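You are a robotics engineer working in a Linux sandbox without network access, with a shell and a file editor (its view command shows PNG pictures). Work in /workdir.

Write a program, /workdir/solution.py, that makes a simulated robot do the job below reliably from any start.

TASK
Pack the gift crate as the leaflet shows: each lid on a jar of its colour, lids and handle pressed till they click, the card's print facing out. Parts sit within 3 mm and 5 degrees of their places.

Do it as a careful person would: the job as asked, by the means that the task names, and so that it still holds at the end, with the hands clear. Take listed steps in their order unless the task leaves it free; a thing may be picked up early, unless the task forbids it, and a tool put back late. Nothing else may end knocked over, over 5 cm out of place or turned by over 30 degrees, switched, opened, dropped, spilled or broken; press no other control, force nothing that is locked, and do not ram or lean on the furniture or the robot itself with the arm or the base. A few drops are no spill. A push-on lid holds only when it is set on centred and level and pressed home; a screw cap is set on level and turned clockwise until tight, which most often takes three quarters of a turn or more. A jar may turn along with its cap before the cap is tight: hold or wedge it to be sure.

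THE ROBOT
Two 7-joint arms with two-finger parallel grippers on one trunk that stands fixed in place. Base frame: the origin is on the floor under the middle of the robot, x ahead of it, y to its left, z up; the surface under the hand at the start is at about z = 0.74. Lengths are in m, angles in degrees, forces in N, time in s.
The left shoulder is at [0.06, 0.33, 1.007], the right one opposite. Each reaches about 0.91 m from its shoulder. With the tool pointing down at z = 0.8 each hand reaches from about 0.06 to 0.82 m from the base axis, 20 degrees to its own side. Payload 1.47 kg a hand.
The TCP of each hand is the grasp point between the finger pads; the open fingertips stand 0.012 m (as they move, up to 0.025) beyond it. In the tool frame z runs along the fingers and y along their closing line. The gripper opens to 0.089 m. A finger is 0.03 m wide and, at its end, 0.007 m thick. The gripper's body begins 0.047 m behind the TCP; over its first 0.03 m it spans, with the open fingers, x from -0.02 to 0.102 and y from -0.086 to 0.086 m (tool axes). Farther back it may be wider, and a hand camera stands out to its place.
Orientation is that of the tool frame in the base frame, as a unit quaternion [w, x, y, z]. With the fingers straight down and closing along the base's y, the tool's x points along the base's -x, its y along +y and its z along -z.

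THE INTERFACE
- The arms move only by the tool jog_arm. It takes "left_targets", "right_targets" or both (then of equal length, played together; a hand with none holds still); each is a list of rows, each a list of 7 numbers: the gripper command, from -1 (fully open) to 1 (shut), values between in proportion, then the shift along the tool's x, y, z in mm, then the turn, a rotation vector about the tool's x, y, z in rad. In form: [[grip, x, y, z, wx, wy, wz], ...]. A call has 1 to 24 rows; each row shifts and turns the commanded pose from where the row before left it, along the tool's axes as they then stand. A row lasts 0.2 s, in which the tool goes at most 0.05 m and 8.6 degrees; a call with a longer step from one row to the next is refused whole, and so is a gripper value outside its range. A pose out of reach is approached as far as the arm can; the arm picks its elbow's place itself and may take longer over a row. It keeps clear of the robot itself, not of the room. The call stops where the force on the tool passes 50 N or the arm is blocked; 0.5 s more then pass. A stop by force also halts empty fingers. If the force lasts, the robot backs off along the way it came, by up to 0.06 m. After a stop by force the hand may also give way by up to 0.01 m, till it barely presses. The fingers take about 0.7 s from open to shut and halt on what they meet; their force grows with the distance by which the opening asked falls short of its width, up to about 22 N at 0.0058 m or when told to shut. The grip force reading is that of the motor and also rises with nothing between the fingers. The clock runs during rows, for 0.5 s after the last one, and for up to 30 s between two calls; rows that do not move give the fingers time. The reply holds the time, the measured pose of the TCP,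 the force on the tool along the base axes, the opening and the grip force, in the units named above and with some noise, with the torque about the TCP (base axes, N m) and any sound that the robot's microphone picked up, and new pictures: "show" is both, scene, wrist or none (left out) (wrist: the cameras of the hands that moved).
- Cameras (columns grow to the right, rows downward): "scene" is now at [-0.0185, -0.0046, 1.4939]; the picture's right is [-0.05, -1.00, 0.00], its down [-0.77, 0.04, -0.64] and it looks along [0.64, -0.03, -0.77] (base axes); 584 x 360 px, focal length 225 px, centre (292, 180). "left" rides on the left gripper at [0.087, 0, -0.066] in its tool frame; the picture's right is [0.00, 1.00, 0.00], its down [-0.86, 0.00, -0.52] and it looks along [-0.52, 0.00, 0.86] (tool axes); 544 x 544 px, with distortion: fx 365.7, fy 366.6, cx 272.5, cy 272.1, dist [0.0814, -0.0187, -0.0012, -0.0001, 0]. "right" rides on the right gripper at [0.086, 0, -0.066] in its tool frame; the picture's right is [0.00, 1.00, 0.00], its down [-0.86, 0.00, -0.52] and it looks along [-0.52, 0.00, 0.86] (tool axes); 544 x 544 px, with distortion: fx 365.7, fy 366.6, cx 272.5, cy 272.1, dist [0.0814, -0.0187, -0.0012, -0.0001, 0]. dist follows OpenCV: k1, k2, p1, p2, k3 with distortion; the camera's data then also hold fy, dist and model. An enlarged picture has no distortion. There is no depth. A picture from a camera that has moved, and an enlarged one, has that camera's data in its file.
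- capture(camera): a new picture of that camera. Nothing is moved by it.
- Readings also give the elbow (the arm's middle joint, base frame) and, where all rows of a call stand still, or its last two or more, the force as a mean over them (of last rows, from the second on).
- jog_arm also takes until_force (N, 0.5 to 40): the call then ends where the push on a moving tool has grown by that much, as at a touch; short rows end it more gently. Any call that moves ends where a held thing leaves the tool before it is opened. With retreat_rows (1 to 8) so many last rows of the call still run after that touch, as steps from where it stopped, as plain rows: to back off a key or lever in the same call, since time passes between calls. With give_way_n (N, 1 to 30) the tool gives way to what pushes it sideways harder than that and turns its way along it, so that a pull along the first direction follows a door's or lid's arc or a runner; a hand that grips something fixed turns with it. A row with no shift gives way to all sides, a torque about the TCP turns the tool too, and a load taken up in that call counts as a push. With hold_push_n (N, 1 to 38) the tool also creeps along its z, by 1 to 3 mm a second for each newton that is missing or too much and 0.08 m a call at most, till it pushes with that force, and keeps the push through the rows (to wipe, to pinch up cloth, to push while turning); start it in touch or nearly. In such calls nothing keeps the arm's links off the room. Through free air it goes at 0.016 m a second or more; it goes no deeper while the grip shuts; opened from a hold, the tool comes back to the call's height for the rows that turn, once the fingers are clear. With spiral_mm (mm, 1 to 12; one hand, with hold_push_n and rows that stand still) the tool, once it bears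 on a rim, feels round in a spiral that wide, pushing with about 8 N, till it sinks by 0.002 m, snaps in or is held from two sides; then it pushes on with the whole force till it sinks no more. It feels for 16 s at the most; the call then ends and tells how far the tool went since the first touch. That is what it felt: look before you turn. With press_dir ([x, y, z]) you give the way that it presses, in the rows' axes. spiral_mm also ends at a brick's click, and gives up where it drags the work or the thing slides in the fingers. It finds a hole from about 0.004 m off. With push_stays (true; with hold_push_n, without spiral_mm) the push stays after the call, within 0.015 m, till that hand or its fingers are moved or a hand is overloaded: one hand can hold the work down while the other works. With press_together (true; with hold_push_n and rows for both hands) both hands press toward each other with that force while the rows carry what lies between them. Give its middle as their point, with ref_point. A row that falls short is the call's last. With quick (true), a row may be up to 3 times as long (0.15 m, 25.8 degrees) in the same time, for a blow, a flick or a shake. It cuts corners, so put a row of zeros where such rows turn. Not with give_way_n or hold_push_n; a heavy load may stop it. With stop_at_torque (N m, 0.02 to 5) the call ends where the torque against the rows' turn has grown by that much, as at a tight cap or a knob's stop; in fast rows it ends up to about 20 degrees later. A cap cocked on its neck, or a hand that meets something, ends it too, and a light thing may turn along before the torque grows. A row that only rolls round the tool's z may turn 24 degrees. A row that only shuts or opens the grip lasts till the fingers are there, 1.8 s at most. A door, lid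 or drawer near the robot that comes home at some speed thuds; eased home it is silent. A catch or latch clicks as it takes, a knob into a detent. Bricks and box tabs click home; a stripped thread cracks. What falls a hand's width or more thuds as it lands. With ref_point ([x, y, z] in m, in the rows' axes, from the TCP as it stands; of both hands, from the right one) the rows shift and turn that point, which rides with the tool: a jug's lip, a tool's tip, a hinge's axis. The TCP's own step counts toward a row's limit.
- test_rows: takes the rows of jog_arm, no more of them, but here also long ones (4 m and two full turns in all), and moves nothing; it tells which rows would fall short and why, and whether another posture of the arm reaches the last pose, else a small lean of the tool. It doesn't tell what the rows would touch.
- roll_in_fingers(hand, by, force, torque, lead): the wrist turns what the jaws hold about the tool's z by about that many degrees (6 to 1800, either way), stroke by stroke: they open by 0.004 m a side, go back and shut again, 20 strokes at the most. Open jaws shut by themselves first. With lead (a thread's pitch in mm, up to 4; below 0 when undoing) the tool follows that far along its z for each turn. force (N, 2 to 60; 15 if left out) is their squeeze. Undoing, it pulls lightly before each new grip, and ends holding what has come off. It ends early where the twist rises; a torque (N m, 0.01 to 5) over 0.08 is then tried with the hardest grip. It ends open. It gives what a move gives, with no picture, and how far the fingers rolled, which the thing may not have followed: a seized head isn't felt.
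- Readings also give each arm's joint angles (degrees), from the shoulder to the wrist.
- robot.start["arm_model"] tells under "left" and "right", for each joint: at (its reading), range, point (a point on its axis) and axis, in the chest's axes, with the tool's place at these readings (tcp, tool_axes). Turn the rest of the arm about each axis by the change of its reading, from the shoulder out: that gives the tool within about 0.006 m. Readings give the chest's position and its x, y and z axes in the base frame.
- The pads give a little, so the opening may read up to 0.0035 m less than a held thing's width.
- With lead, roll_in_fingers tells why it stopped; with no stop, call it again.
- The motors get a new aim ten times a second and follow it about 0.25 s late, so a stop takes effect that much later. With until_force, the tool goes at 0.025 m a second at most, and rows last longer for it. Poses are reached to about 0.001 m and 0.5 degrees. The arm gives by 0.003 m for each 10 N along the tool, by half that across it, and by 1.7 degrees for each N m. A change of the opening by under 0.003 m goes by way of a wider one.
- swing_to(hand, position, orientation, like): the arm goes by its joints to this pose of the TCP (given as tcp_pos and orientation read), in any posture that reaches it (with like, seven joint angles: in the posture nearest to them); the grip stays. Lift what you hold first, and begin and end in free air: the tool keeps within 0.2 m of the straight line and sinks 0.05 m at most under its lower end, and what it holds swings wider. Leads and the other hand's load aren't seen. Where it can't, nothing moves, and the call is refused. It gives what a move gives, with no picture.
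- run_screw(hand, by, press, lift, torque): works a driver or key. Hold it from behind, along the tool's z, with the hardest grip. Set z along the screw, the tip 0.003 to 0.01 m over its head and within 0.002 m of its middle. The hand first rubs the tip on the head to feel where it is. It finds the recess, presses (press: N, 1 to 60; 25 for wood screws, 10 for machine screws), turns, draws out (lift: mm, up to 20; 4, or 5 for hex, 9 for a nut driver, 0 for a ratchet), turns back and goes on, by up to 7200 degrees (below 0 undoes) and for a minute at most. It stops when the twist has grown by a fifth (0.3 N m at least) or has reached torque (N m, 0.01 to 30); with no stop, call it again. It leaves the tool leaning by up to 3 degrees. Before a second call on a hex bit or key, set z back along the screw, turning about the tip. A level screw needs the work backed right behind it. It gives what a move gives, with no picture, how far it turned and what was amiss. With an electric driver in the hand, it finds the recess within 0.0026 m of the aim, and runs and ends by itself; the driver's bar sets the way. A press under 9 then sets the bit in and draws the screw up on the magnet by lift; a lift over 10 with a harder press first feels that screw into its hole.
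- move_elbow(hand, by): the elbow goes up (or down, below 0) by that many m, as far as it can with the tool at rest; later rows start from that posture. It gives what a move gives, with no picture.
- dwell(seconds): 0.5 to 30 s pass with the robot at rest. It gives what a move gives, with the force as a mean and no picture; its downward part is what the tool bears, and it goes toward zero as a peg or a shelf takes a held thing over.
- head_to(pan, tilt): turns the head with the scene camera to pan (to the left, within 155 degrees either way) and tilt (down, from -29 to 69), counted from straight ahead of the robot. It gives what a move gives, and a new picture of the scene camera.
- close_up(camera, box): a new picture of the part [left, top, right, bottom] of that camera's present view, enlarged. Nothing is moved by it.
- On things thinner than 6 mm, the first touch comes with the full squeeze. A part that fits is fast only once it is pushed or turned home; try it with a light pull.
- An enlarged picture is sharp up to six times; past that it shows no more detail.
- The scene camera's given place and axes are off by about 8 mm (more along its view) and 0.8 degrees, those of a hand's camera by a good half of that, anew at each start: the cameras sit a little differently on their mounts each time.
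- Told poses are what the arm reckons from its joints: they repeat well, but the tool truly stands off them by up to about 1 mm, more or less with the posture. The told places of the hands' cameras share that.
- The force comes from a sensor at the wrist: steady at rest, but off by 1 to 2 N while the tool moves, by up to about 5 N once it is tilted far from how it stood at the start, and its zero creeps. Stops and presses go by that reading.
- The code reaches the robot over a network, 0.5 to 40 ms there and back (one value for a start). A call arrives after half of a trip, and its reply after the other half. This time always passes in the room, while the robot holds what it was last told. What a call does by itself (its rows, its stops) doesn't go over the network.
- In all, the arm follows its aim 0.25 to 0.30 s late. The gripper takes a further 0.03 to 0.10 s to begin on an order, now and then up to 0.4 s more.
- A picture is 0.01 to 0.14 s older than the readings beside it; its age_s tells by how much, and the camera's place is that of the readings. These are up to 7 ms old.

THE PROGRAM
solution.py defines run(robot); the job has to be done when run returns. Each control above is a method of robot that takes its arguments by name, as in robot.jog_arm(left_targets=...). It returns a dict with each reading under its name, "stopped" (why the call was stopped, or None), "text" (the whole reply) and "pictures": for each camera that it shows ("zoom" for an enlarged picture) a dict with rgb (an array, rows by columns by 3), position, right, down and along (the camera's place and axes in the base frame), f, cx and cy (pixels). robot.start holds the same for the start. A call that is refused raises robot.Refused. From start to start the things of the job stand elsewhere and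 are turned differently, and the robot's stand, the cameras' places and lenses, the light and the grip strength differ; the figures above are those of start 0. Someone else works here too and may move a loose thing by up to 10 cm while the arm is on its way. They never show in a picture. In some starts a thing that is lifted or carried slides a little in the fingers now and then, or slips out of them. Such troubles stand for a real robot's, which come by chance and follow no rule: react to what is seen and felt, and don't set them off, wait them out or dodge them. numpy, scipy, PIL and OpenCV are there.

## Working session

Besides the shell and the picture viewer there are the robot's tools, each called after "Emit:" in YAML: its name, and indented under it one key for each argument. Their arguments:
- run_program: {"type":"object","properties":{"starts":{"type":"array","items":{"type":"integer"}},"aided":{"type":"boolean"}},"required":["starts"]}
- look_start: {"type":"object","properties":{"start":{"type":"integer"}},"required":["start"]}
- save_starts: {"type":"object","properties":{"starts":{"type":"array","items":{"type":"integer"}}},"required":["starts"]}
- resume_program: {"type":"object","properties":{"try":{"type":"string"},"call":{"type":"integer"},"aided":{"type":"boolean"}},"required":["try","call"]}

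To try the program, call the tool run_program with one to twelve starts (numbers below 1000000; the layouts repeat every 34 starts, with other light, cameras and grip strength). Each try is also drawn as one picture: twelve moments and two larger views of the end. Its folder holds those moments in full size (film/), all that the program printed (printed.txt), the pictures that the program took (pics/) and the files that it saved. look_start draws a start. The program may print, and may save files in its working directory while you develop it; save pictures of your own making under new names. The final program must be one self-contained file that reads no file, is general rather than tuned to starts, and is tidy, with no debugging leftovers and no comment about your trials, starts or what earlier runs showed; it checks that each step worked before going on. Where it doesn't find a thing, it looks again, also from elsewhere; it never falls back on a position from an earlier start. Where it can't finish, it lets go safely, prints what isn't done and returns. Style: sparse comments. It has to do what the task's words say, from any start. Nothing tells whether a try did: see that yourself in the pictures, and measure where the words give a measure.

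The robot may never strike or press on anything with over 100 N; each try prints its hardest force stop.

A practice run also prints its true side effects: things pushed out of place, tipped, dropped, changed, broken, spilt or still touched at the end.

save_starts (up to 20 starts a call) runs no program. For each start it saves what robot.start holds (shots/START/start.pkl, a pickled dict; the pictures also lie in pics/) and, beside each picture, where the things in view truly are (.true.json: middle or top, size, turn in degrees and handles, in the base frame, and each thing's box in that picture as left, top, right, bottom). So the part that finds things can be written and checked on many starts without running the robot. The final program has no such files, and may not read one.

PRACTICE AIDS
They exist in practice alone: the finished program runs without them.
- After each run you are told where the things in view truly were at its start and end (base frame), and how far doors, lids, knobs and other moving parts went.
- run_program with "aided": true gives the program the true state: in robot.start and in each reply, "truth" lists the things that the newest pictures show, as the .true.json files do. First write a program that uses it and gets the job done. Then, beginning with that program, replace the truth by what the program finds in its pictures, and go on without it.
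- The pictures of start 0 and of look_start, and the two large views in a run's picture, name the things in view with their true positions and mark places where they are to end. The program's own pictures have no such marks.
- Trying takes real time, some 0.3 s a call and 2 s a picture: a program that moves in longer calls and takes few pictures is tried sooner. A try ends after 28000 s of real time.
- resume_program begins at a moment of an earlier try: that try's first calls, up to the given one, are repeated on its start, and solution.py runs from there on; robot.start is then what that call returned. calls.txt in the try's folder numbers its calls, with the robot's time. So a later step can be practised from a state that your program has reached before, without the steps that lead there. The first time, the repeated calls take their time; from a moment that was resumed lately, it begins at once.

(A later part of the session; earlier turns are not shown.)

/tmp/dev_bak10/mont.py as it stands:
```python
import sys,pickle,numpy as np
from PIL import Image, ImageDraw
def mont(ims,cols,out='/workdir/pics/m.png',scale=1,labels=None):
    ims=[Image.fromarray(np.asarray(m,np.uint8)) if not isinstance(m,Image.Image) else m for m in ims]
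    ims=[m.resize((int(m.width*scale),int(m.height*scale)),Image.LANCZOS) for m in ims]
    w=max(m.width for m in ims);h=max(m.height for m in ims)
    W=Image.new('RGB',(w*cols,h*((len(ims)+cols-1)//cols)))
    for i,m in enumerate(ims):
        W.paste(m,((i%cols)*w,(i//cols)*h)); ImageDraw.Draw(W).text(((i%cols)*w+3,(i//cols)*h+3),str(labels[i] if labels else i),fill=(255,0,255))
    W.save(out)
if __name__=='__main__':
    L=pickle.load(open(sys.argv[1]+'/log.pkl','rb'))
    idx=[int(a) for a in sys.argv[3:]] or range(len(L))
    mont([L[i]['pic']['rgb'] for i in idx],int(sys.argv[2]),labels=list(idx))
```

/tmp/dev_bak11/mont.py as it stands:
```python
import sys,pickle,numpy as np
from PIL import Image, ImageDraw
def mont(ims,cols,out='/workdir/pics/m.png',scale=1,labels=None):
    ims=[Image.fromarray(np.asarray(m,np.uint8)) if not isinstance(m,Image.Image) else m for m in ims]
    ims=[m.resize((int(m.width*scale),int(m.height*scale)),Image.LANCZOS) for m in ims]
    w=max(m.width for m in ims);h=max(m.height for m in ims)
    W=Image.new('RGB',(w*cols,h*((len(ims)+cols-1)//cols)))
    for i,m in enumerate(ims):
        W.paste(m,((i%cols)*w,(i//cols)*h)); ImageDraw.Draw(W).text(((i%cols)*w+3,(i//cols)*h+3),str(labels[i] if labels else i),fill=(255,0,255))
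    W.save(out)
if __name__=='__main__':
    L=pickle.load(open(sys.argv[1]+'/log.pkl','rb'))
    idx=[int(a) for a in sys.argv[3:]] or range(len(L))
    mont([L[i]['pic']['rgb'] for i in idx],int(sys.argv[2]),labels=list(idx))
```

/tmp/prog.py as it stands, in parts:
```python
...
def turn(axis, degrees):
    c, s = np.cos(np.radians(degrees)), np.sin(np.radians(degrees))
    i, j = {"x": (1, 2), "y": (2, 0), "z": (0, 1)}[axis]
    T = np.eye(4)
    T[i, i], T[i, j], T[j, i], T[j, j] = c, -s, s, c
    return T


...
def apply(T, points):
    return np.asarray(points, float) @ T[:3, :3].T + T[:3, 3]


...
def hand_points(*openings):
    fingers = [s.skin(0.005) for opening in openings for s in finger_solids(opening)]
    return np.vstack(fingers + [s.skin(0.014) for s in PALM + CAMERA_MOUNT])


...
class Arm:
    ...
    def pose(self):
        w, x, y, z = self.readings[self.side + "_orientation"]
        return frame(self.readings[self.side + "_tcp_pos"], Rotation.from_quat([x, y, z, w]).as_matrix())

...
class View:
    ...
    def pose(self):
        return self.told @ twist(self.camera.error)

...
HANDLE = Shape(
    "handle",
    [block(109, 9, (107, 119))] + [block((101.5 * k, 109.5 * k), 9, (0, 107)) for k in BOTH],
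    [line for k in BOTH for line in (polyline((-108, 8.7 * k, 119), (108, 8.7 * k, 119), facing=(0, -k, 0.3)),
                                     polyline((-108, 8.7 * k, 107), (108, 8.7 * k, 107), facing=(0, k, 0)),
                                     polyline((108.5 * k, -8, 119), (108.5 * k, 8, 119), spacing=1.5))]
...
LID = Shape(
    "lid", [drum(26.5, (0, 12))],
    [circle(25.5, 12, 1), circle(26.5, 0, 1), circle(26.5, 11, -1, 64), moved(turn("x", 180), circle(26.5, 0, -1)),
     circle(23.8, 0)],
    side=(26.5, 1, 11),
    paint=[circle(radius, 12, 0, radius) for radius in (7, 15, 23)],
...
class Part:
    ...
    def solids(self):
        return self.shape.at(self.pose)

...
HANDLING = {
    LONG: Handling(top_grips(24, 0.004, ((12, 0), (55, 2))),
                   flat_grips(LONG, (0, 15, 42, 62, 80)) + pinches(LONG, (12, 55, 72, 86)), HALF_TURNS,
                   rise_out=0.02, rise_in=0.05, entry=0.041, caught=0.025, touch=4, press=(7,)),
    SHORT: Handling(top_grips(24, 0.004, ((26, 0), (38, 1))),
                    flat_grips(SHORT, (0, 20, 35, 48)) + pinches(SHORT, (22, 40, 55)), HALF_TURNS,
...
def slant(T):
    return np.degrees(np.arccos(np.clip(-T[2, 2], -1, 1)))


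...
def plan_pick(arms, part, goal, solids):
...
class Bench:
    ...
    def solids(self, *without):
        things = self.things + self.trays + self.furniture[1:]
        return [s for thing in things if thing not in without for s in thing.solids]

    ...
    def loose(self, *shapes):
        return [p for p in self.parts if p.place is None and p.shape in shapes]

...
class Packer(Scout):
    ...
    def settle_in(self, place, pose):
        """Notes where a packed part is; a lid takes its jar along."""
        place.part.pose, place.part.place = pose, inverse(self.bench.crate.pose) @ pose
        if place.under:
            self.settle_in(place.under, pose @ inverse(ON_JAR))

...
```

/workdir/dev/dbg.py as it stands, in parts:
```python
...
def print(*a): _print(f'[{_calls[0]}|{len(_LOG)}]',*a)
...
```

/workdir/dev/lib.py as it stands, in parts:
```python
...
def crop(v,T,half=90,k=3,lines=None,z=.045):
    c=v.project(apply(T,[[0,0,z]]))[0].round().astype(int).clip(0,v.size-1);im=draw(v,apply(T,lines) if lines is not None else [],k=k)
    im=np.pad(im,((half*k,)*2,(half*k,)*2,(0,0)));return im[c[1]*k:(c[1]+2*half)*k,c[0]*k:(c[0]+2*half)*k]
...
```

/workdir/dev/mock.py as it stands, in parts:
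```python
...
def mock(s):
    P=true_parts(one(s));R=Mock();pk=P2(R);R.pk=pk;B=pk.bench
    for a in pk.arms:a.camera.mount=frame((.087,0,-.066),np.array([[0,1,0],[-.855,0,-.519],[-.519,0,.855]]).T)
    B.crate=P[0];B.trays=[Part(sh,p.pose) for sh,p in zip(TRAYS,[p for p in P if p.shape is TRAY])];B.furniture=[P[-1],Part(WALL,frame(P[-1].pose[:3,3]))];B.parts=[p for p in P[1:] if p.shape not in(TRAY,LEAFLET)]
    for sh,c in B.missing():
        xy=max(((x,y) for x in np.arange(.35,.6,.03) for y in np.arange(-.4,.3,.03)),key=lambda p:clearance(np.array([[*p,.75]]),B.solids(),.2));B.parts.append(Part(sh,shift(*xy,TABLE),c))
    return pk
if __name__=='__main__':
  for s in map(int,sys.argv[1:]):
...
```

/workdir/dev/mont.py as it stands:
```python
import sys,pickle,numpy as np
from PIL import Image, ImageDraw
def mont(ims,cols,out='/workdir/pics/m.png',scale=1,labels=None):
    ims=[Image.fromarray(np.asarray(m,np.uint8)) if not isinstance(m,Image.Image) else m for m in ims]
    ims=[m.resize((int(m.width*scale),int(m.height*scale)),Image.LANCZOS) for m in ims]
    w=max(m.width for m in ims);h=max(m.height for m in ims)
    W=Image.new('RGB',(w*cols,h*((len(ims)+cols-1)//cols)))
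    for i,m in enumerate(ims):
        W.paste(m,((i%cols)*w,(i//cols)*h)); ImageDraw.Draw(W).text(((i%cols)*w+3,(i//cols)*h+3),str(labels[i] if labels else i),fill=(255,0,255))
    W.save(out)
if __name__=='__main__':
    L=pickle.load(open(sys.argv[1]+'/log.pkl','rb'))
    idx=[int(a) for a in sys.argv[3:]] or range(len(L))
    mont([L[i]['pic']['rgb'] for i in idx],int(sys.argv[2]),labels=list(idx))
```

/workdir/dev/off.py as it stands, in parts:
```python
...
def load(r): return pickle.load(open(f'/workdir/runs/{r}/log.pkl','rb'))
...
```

View /workdir/pics/m.png

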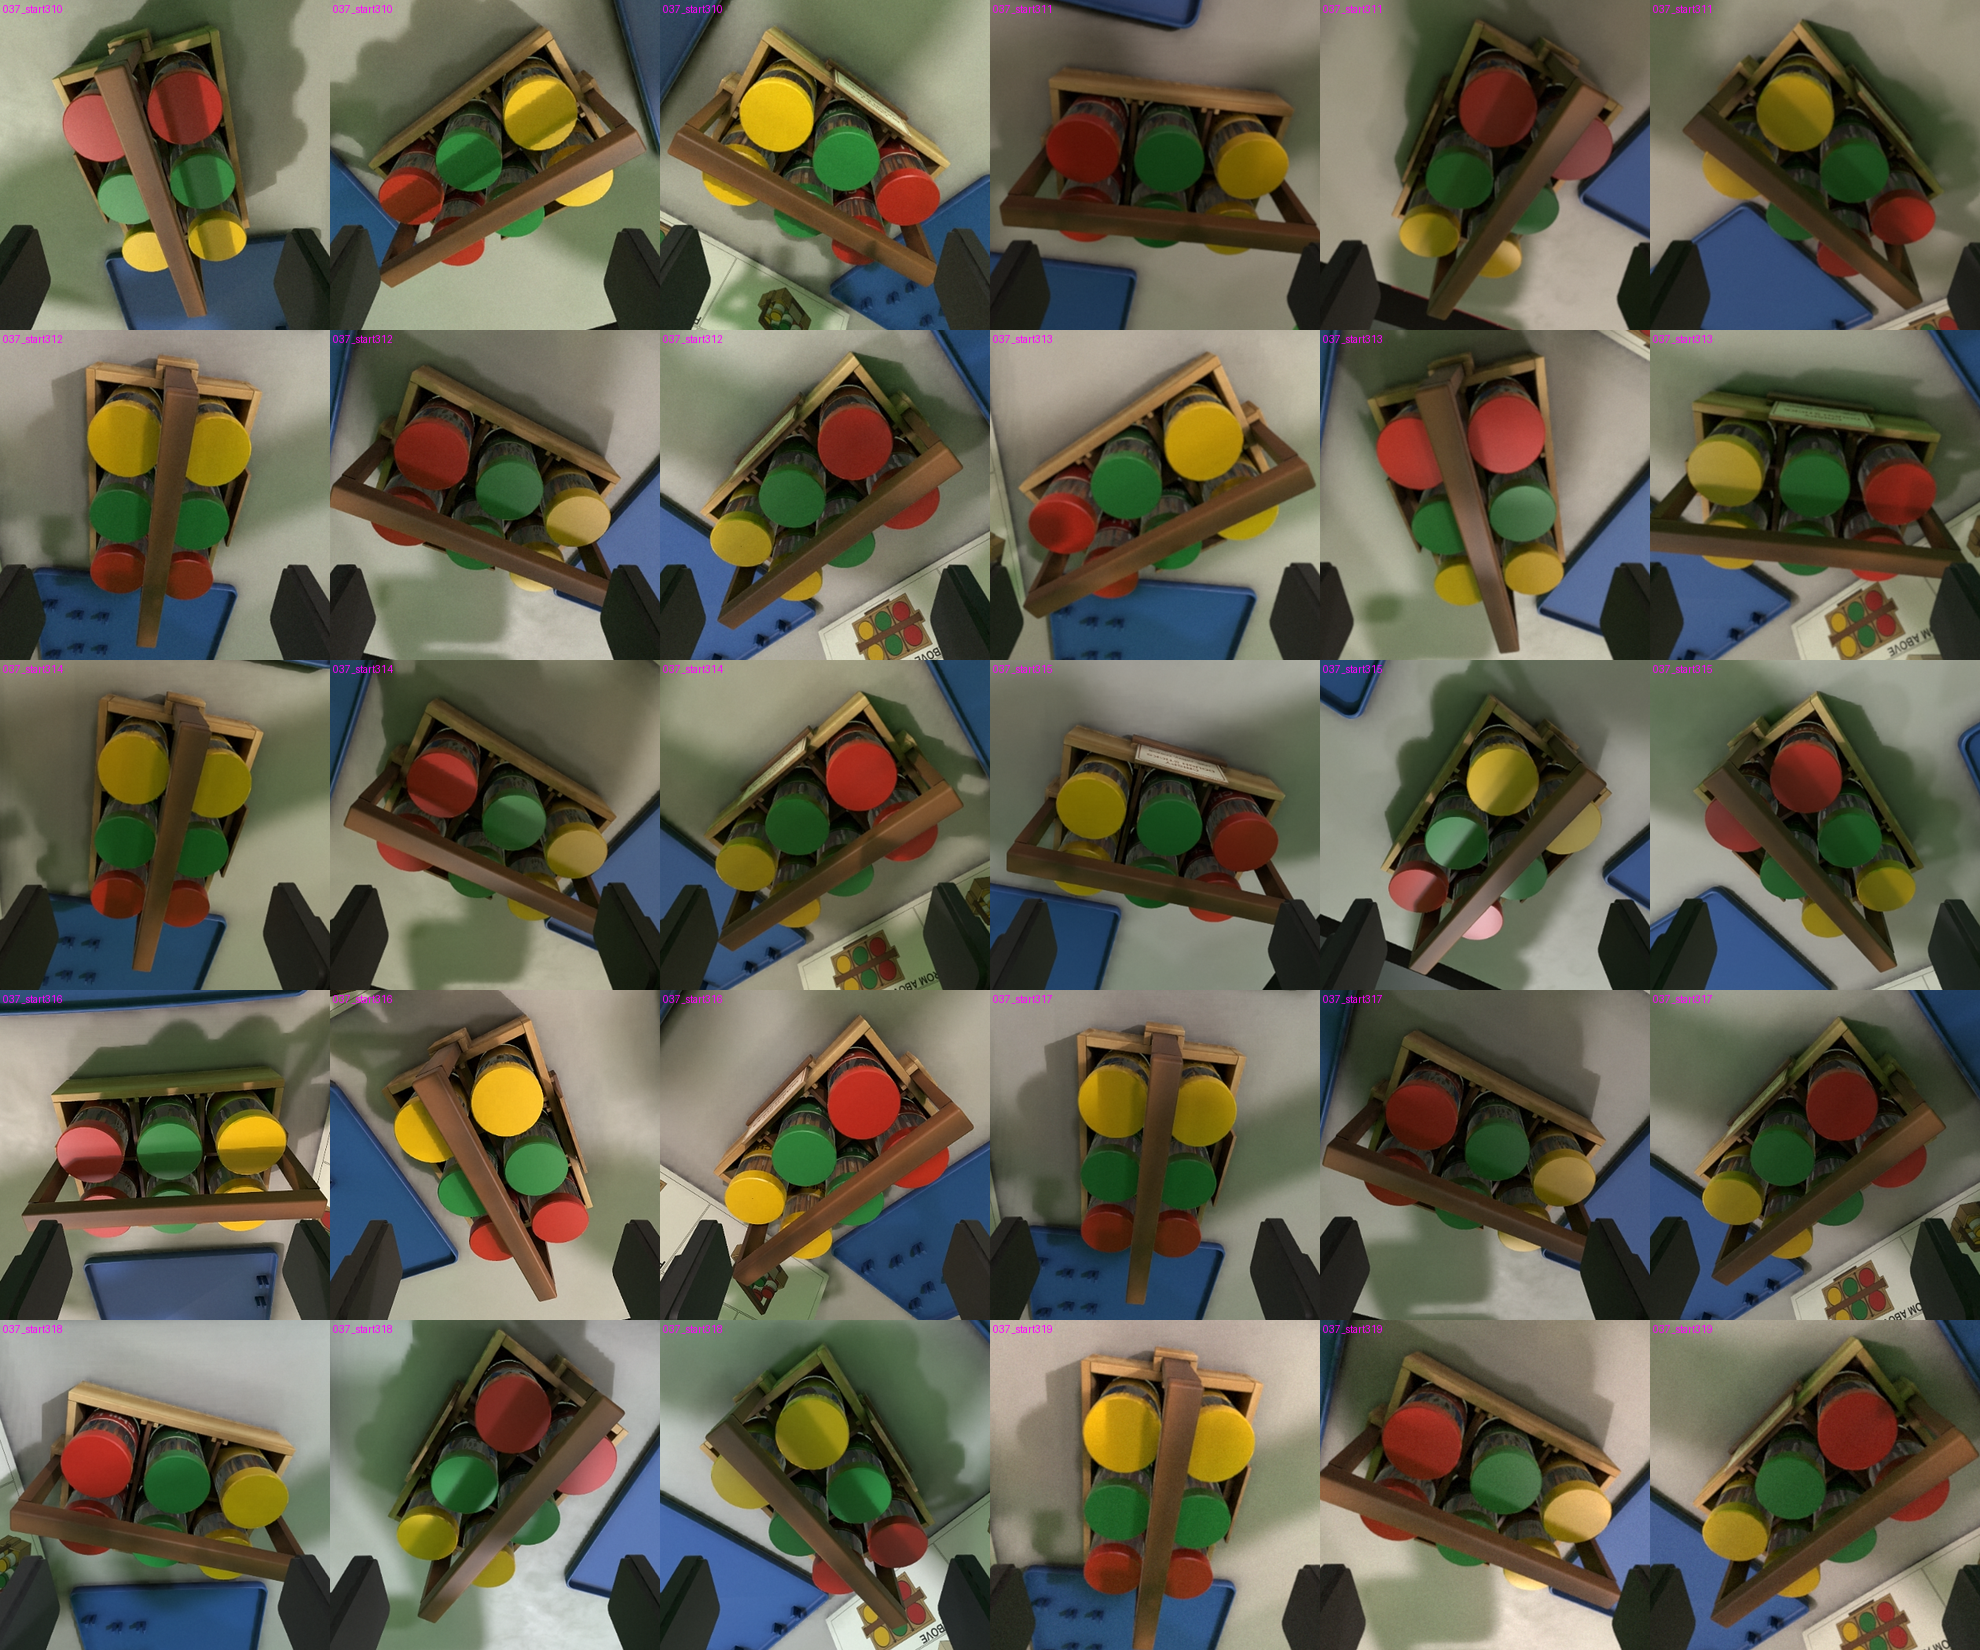

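View /workdir/pics/m2.png

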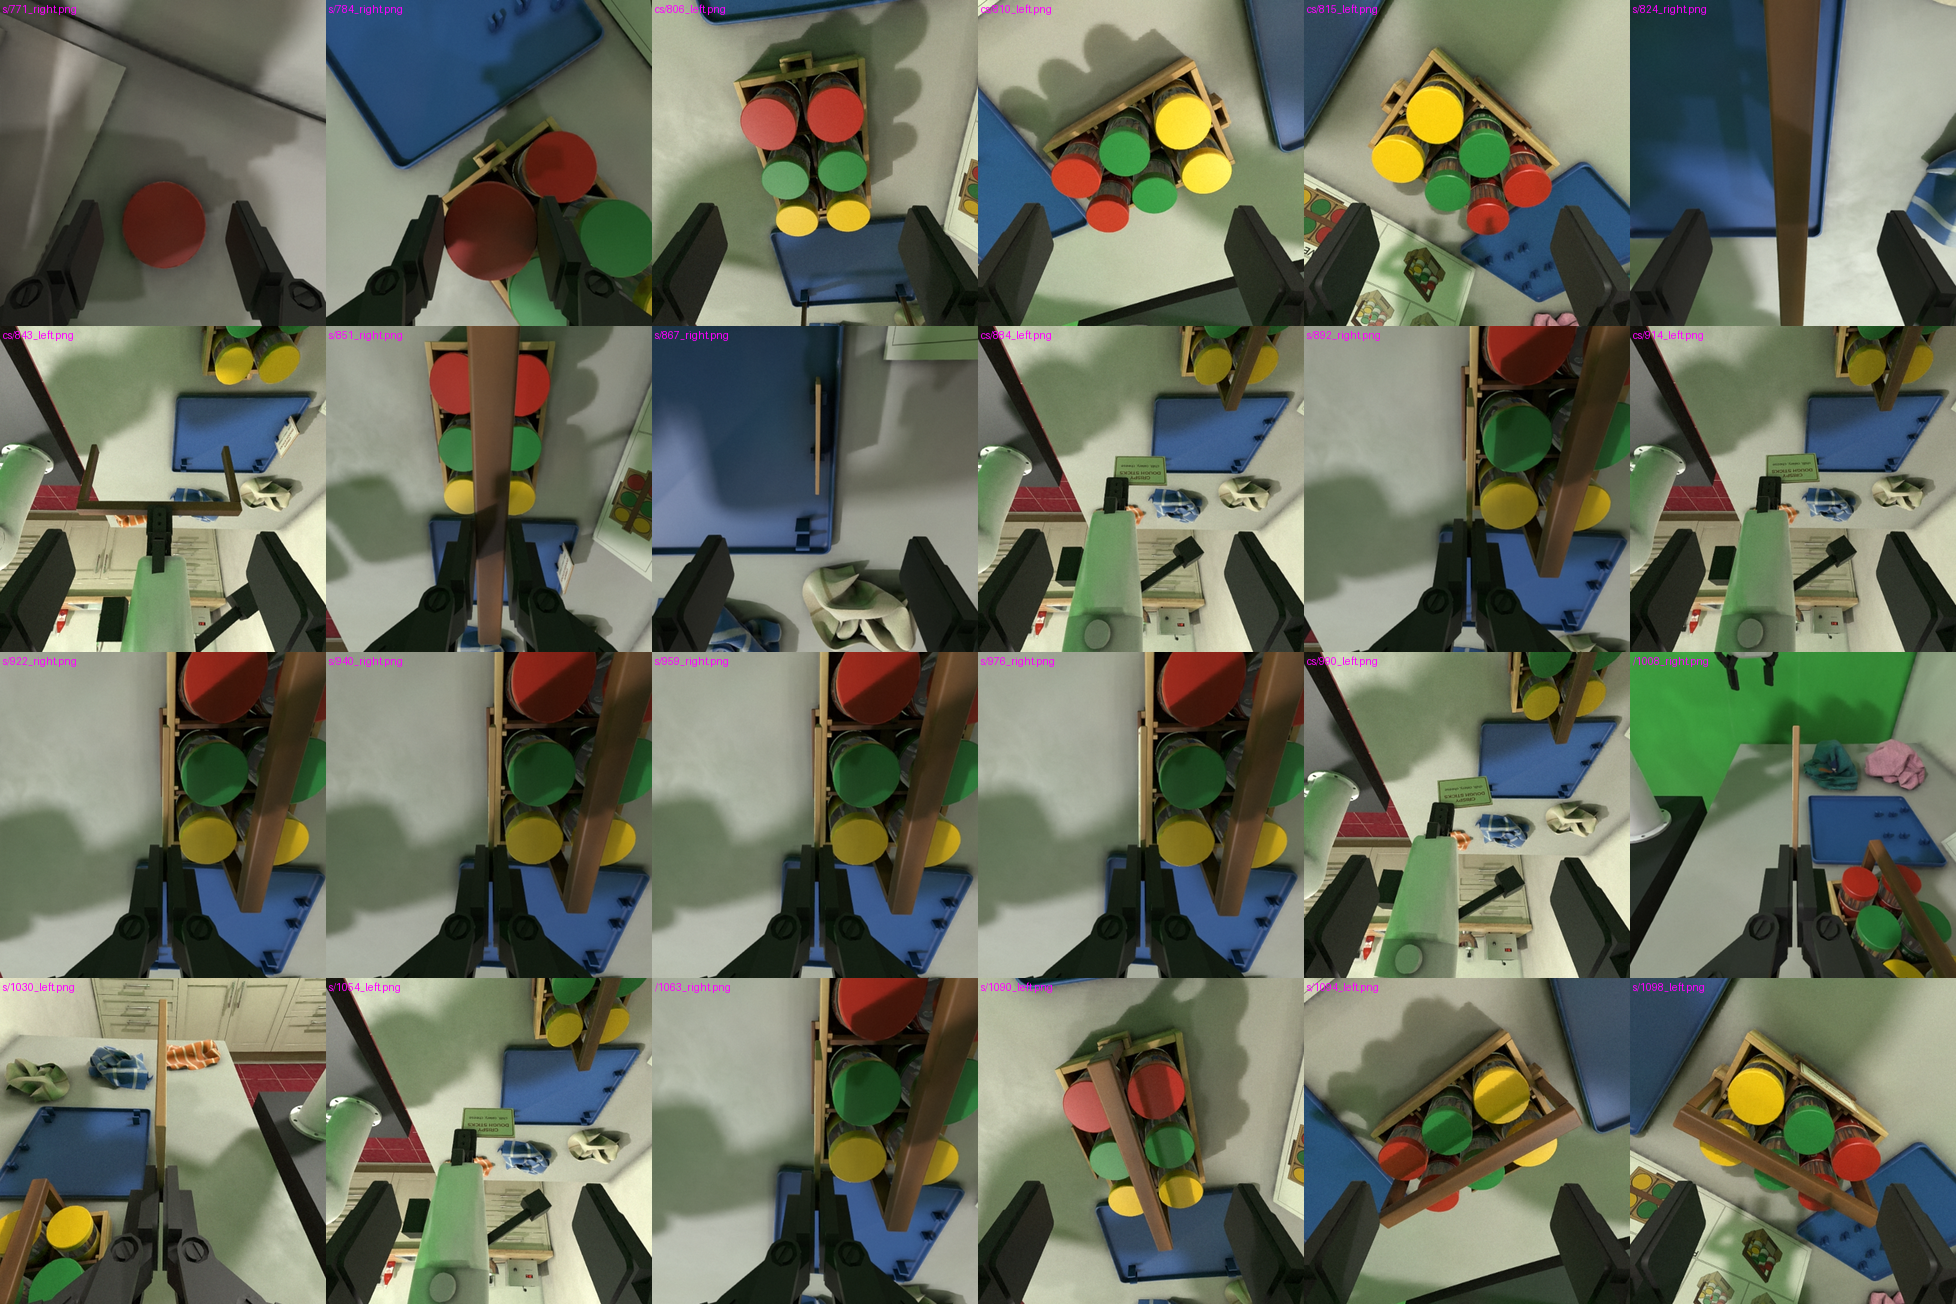

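```bash
cd /workdir; python - <<'E'
L=[l.split() for l in open('runs/037_start310/calls.txt')]
p=0;out=[]
for n,t,_,c in L:
    if int(n)>838: out.append(f"{n}:{c[:4]} {float(t)-p:.1f}"+('\n' if c=='capture' else ''))
    p=float(t)
print(' '.join(out))
E
python - <<'E'
import sys; sys.path.insert(0,'/workdir/dev')
from mont import mont
from PIL import Image
d='/workdir/runs/037_start310/pics/'
ims=[Image.open(d+f+'_left.png').convert('RGB').crop((150,190,320,330)).resize((680,560),Image.BICUBIC) for f in('884','914','990','1054')]
mont(ims,2,labels=['884','914','990','1054'])
E
grep -n "def find_in_fingers" -A28 dev/p6_find.py; grep -n "def find_fingers" -A16 dev/p6_find.py
```

```text
839:jog_ 0.9 840:jog_ 1.5 841:jog_ 1.1 842:jog_ 0.9 843:jog_ 0.9 844:jog_ 1.3 845:jog_ 1.7 846:jog_ 1.7 847:move 0.8 848:jog_ 3.6 849:move 0.8 850:jog_ 4.8 851:dwel 1.0 852:capt 0.0
 853:jog_ 1.4 854:move 0.9 855:jog_ 4.8 856:swin 0.8 857:move 0.8 858:jog_ 3.6 859:dwel 1.0 860:capt 0.0
 861:jog_ 1.1 862:jog_ 3.9 863:jog_ 0.7 864:jog_ 0.8 865:jog_ 0.7 866:jog_ 0.7 867:jog_ 2.9 868:jog_ 1.3 869:jog_ 1.5 870:jog_ 1.1 871:jog_ 1.0 872:jog_ 1.0 873:jog_ 0.9 874:jog_ 1.7 875:jog_ 1.7 876:jog_ 1.1 877:dwel 1.1 878:capt 0.0
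 879:jog_ 1.1 880:jog_ 3.9 881:jog_ 0.7 882:jog_ 0.7 883:jog_ 0.7 884:jog_ 0.7 885:jog_ 3.0 886:jog_ 0.9 887:jog_ 1.3 888:jog_ 1.1 889:jog_ 0.9 890:jog_ 1.1 891:jog_ 0.9 892:jog_ 1.1 893:jog_ 1.9 894:jog_ 1.1 895:dwel 1.0 896:capt 0.0
 897:jog_ 0.9 898:jog_ 3.9 899:jog_ 0.8 900:jog_ 0.8 901:jog_ 0.7 902:jog_ 0.7 903:jog_ 2.9 904:jog_ 1.1 905:jog_ 1.6 906:jog_ 1.1 907:jog_ 0.9 908:jog_ 0.9 909:jog_ 1.1 910:jog_ 1.7 911:jog_ 1.1 912:dwel 1.0 913:capt 0.0
 914:jog_ 1.0 915:jog_ 4.0 916:jog_ 0.7 917:jog_ 0.7 918:jog_ 2.9 919:jog_ 1.1 920:jog_ 1.3 921:jog_ 1.6 922:move 0.8 923:jog_ 3.5 924:move 0.8 925:jog_ 4.8 926:dwel 1.0 927:capt 0.0
 928:jog_ 1.4 929:move 1.0 930:jog_ 4.7 931:swin 1.1 932:jog_ 0.7 933:move 0.8 934:jog_ 3.5 935:clos 0.0 936:move 4.8 937:jog_ 2.9 938:swin 2.2 939:jog_ 1.9 940:jog_ 0.7 941:jog_ 0.7 942:jog_ 0.7 943:dwel 1.0 944:capt 0.1
 945:jog_ 1.3 946:swin 2.0 947:jog_ 2.1 948:jog_ 0.7 949:jog_ 0.7 950:jog_ 0.7 951:jog_ 2.9 952:jog_ 1.2 953:jog_ 0.9 954:jog_ 1.5 955:jog_ 1.3 956:swin 2.3 957:jog_ 2.0 958:swin 3.0 959:jog_ 1.5 960:swin 2.1 961:jog_ 1.9 962:jog_ 0.8 963:jog_ 0.7 964:jog_ 0.7 965:dwel 1.0 966:capt 0.0
 967:swin 2.1 968:jog_ 2.2 969:jog_ 0.7 970:jog_ 0.7 971:jog_ 0.7 972:jog_ 2.9 973:jog_ 0.8 974:jog_ 0.7 975:jog_ 0.7 976:jog_ 0.7 977:jog_ 1.1 978:jog_ 0.9 979:jog_ 1.6 980:jog_ 1.4 981:swin 2.0 982:jog_ 1.3 983:swin 2.1 984:move 0.8 985:jog_ 3.2 986:move 0.8 987:jog_ 4.8 988:jog_ 1.3 989:dwel 1.0 990:capt 0.0
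 991:jog_ 1.3 992:move 1.6 993:jog_ 4.8 994:swin 1.5 995:move 0.8 996:jog_ 3.6 997:dwel 1.0 998:capt 0.0
 999:jog_ 0.9 1000:jog_ 4.0 1001:jog_ 0.7 1002:jog_ 0.7 1003:jog_ 0.7 1004:jog_ 0.7 1005:jog_ 3.0 1006:jog_ 1.1 1007:jog_ 1.5 1008:jog_ 1.1 1009:jog_ 0.9 1010:jog_ 0.9 1011:jog_ 1.0 1012:jog_ 1.5 1013:jog_ 0.7 1014:jog_ 2.8 1015:jog_ 1.3 1016:jog_ 1.5 1017:jog_ 1.5 1018:jog_ 1.5 1019:move 0.8 1020:jog_ 3.9 1021:swin 1.1 1022:move 0.9 1023:jog_ 4.7 1024:dwel 1.0 1025:capt 0.0
 1026:move 1.0 1027:jog_ 3.9 1028:dwel 1.0 1029:capt 0.0
 1030:move 1.2 1031:jog_ 3.9 1032:dwel 1.0 1033:capt 0.0
 1034:jog_ 2.1 1035:move 1.0 1036:jog_ 4.3 1037:swin 1.6
45:def find_in_fingers(shape, grip, tool, view):
46-    """The tool's pose in the axes of a held part, which may have slid or turned between the pads; None if in doubt."""
47-    pads = shift(z=0.012)
48-    held, start = Turned(shape, inverse(grip @ pads)), tool @ pads
49-    if len(held.outline(start, view)[0]) < (50 if shape is JAR else 24):
50-        return None
51-    guesses = [start] + [search(held, start @ turn("y", tilt), [view], (), *reach)[0]
52-                         for tilt in mirrored(0, 3, 6, 10, 16, 24) for reach in ((0.005, 0, 0.008), (0.018, 0, 0.036))]
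53-    T, share, _ = max((fit(held, T, [view], (), IN_FINGERS) for T in guesses),
54-                      key=lambda f: f[2] * (f[1] - 0.55) - np.dot(apart(f[0], start), (300, 1)))
55-    far = np.greater(apart(T, start), (0.005, 3)).any()
56-    note("load", shape.name, share, (inverse(start) @ T)[:3, 3] * 1000, apart(T, start)[1])
57-    return grip @ pads @ inverse(T) @ tool if share > (0.78 if far and shape is JAR else 0.6) else None
58-
59-
60-def find_fingers(tool, opening, view):
61-    y, tip = opening * 500 + 7, fingertip(opening) * 1000
62-    lines = [polyline((-15, k * y, tip - 14), (-15, k * y, tip), (15, k * y, tip), (15, k * y, tip - 14), spacing=1.5,
63-                      facing=(0, k, 0)) for k in BOTH]
64-    shape = Shape("fingertips", [], lines)
65-    T, share, _ = fit(shape, search(shape, tool, [view], (), 0.002, 0, 0.003)[0], [view], (), freedom((2, 0.1, 2), 0.1))
66-    return T if share > 0.6 and apart(T, tool)[0] < 0.004 else tool
67-
68-
69-def paint_score(shape, colour, T, view, others, reach=0.0):
70-    """The place near T where a jar or lid suits the colours best, how well, and how much of it is in sight."""
71-    shifts = np.stack(np.meshgrid(span(reach, 0.002), span(reach, 0.002), [0]), -1).reshape(-1, 1, 3)
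72-
73-    def share(lines, name, default):
60:def find_fingers(tool, opening, view):
61-    y, tip = opening * 500 + 7, fingertip(opening) * 1000
62-    lines = [polyline((-15, k * y, tip - 14), (-15, k * y, tip), (15, k * y, tip), (15, k * y, tip - 14), spacing=1.5,
63-                      facing=(0, k, 0)) for k in BOTH]
64-    shape = Shape("fingertips", [], lines)
65-    T, share, _ = fit(shape, search(shape, tool, [view], (), 0.002, 0, 0.003)[0], [view], (), freedom((2, 0.1, 2), 0.1))
66-    return T if share > 0.6 and apart(T, tool)[0] < 0.004 else tool
67-
68-
69-def paint_score(shape, colour, T, view, others, reach=0.0):
70-    """The place near T where a jar or lid suits the colours best, how well, and how much of it is in sight."""
71-    shifts = np.stack(np.meshgrid(span(reach, 0.002), span(reach, 0.002), [0]), -1).reshape(-1, 1, 3)
72-
73-    def share(lines, name, default):
74-        lines, total = shape.visible(lines, T, view, others)
75-        found = view.coloured(name, apply(T, lines[:, :3]) + shifts).mean(1) if len(lines) > 3 else default
76-        return found + np.zeros(len(shifts)), len(lines) / max(total, 12)
```

View /workdir/pics/m.png

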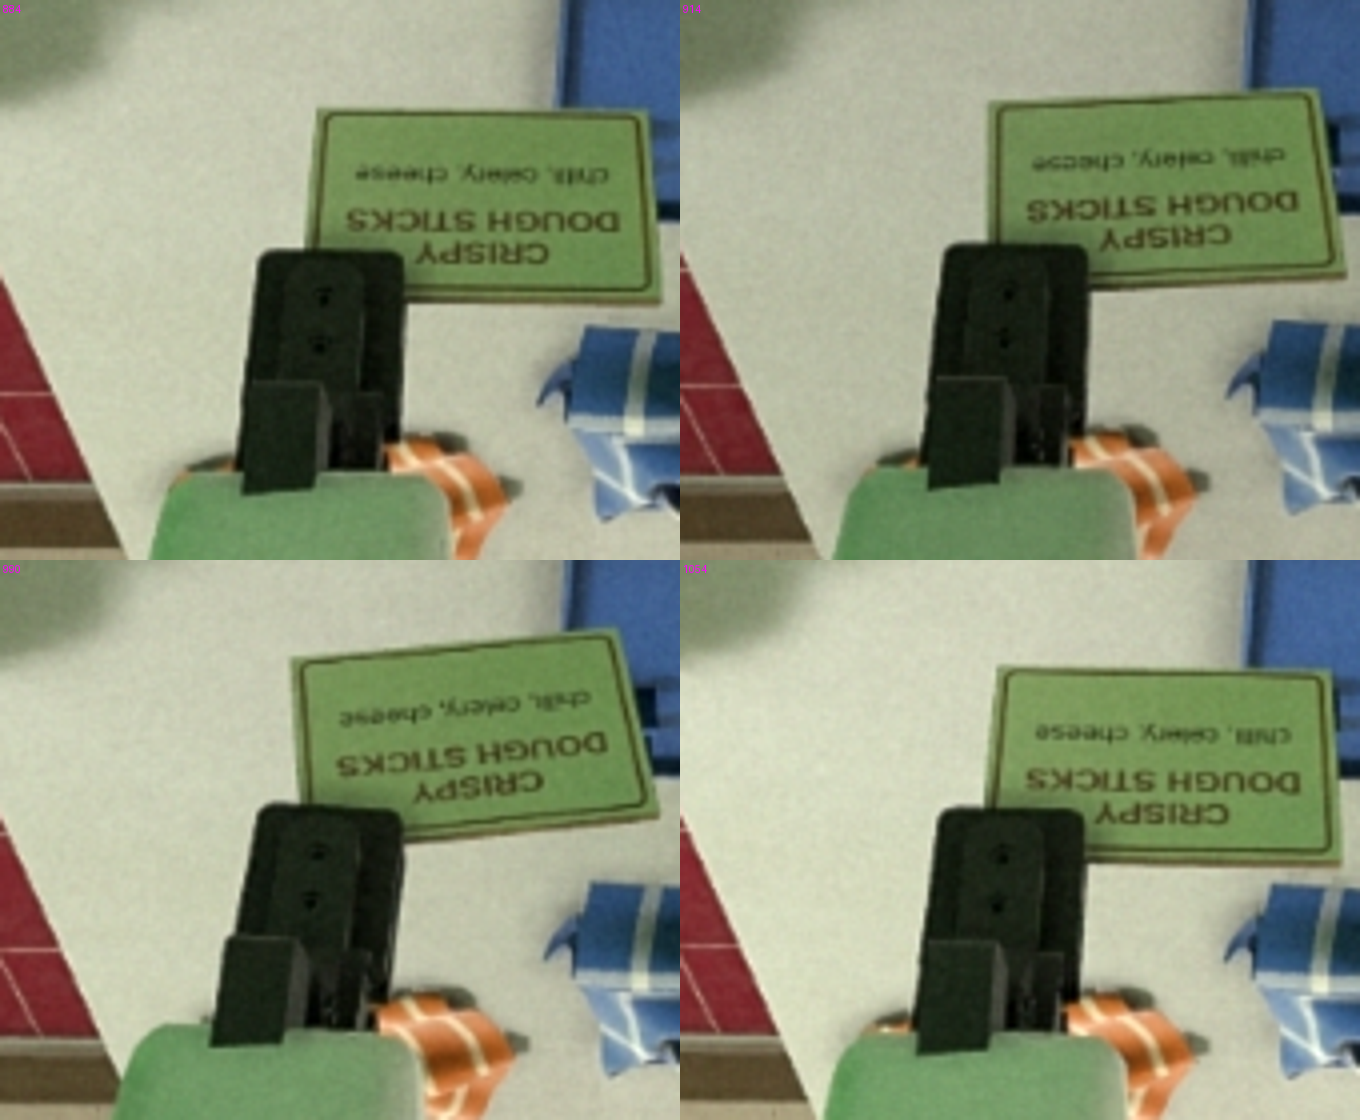

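Emit:
save_starts:
  starts: [20,21,22,23,24,25,26,27,28,30,31,32,33]

```text
shots/20: start.pkl, pics/000_scene.true.json, pics/000_right.true.json, pics/000_left.true.json
shots/21: start.pkl, pics/000_scene.true.json, pics/000_right.true.json, pics/000_left.true.json
shots/22: start.pkl, pics/000_scene.true.json, pics/000_right.true.json, pics/000_left.true.json
shots/23: start.pkl, pics/000_scene.true.json, pics/000_right.true.json, pics/000_left.true.json
shots/24: start.pkl, pics/000_scene.true.json, pics/000_right.true.json, pics/000_left.true.json
shots/25: start.pkl, pics/000_scene.true.json, pics/000_right.true.json, pics/000_left.true.json
shots/26: start.pkl, pics/000_scene.true.json, pics/000_right.true.json, pics/000_left.true.json
shots/27: start.pkl, pics/000_scene.true.json, pics/000_right.true.json, pics/000_left.true.json
shots/28: start.pkl, pics/000_scene.true.json, pics/000_right.true.json, pics/000_left.true.json
shots/30: start.pkl, pics/000_scene.true.json, pics/000_right.true.json, pics/000_left.true.json
shots/31: start.pkl, pics/000_scene.true.json, pics/000_right.true.json, pics/000_left.true.json
shots/32: start.pkl, pics/000_scene.true.json, pics/000_right.true.json, pics/000_left.true.json
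shots/33: start.pkl, pics/000_scene.true.json, pics/000_right.true.json, pics/000_left.true.json
```

```bash
cd /workdir/dev; python - <<'E'
import json
d=json.load(open('/workdir/shots/32/pics/000_scene.true.json'));print(d.keys());print(len(d['things']));print(d['things'][0])
for s in range(34):
    n=set()
    import glob
    for f in glob.glob(f'/workdir/shots/{s}/pics/*.true.json'):
        for t in json.load(open(f))['things']: n.add((t['name'],tuple(t['centre'])))
    print(s,len(n),end='; ')
E
```

```text
dict_keys(['time_s', 'things'])
16
{'name': 'gift crate', 'centre': [0.687, 0.034, 0.764], 'size': [0.228, 0.146, 0.048], 'yaw': 77.0, 'tilt': 0, 'foot_top_z': [0.74, 0.788], 'box': [270, 142, 331, 186]}
0 16; 1 16; 2 16; 3 16; 4 16; 5 16; 6 16; 7 16; 8 16; 9 16; 10 16; 11 16; 12 16; 13 16; 14 16; 15 16; 16 16; 17 16; 18 16; 19 16; 20 16; 21 16; 22 16; 23 16; 24 16; 25 16; 26 16; 27 16; 28 16; 29 16; 30 16; 31 16; 32 16; 33 16; 
```

```bash
cd /workdir/dev; cmp ../solution.py /tmp/solution_v037.py && echo "solution is v037"; cat p[0-9]_*.py | grep -v '^ *note(' | cmp - /tmp/solution_v037.py && echo "dev parts equal v037"; pgrep -af python | grep -v pgrep | head; grep -n "easiest(\|plan_stopover(" p[0-9]_*.py
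```

```text
solution is v037
dev parts equal v037
p7_plan.py:146:def easiest(arm, poses, rise, points, solids, spare=0.005):
p7_plan.py:175:    return easiest(arm, poses, way.rise_out, points, solids)
p7_plan.py:182:    return easiest(arm, poses, way.rise_in, points, above(solids, Part(shape, pose)), spare)
p7_plan.py:274:        cost, T = easiest(arm, both_ends, 0.01, points, solids)
p7_plan.py:343:def plan_stopover(arms, arm, goal, solids):
p7_plan.py:365:    T = easiest(arm, poses, 0.05, arm.points, solids)[1]
p9_task.py:516:            self.put_down(arm, plan_stopover(self.arms, arm, self.goal(place), self.bench.solids()))
p9_task.py:633:            self.put_down(arm, plan_stopover(self.arms, arm, goal, solids))
```

```bash
cd /workdir/dev; cat > mock2.py <<'E'
# logic test on any layout from the saved truth, with noise in the measured grips and crate
from mock import *
import mock as M,json
def shot(s):
    things={}
    for f in glob.glob(f'/workdir/shots/{s}/pics/*.true.json'):
        for t in json.load(open(f))['things']: things[t['name'],tuple(t['centre'])]=t
    order=['gift crate','long divider']
    return [dict(truth=sorted(things.values(),key=lambda t:order.index(t['name']) if t['name'] in order else 9))]
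M.one=shot
if __name__=='__main__':
    pk=mock(32);B=pk.bench
    for pl in pk.places[:9]:
        p=next(p for p in B.loose(pl.shape) if p.colour==pl.colour);pl.part=p;p.tray=None;pk.settle_in(pl,B.crate.pose@pl.pose)
    part=min(B.loose(LID),key=lambda p:np.linalg.norm(p.pose[:2,3]-(.552,-.269)));green=min(B.loose(LID),key=lambda p:np.linalg.norm(p.pose[:2,3]-(.631,-.259)))
    B.parts=[p for p in B.parts if p not in B.loose(LID) or p in (part,green)]
    goal=pk.goal(pk.steps[3][1])
    for name,S in (('all',B.solids(part)),('no green',B.solids(part,green)),('no handle',B.solids(part,*B.loose(HANDLE)))):
        c,pick=plan_pick(pk.arms,part,goal,S);print(name,round(c,1),pick.arm.side,round(slant(pick.pose)),'camera side up' if pick.pose[2,0]>0 else 'camera low')
    for g in HANDLING[LID].grips:
        if g.pose[2,0]<-.4:
            pts=hand_points(g.release,g.width);low=lambda T:round(1000*apply(T,pts[pts[:,2]<-.045])[:,2].min(),1)
            print(round(slant(g.pose)),'lowest point of hand body over the lid foot, mm:',low(g.pose),'with 2 deg more:',low(g.pose@turn('y',-2)),low(g.pose@turn('y',2)))
E
timeout 200 python mock2.py | sed 's/np.float64//g'
```

```text
all 43.8 right 42 camera low
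no green 43.8 right 42 camera low
no handle 17.7 right 21 camera low
28 lowest point of hand body over the lid foot, mm: 39.6 with 2 deg more: 35.5 43.6
35 lowest point of hand body over the lid foot, mm: 25.5 with 2 deg more: 21.5 29.6
42 lowest point of hand body over the lid foot, mm: 11.2 with 2 deg more: 7.2 15.2
49 lowest point of hand body over the lid foot, mm: -3.4 with 2 deg more: -7.2 0.6
56 lowest point of hand body over the lid foot, mm: -17.8 with 2 deg more: -21.5 -14.0
63 lowest point of hand body over the lid foot, mm: -33.9 with 2 deg more: -38.4 -29.4
```

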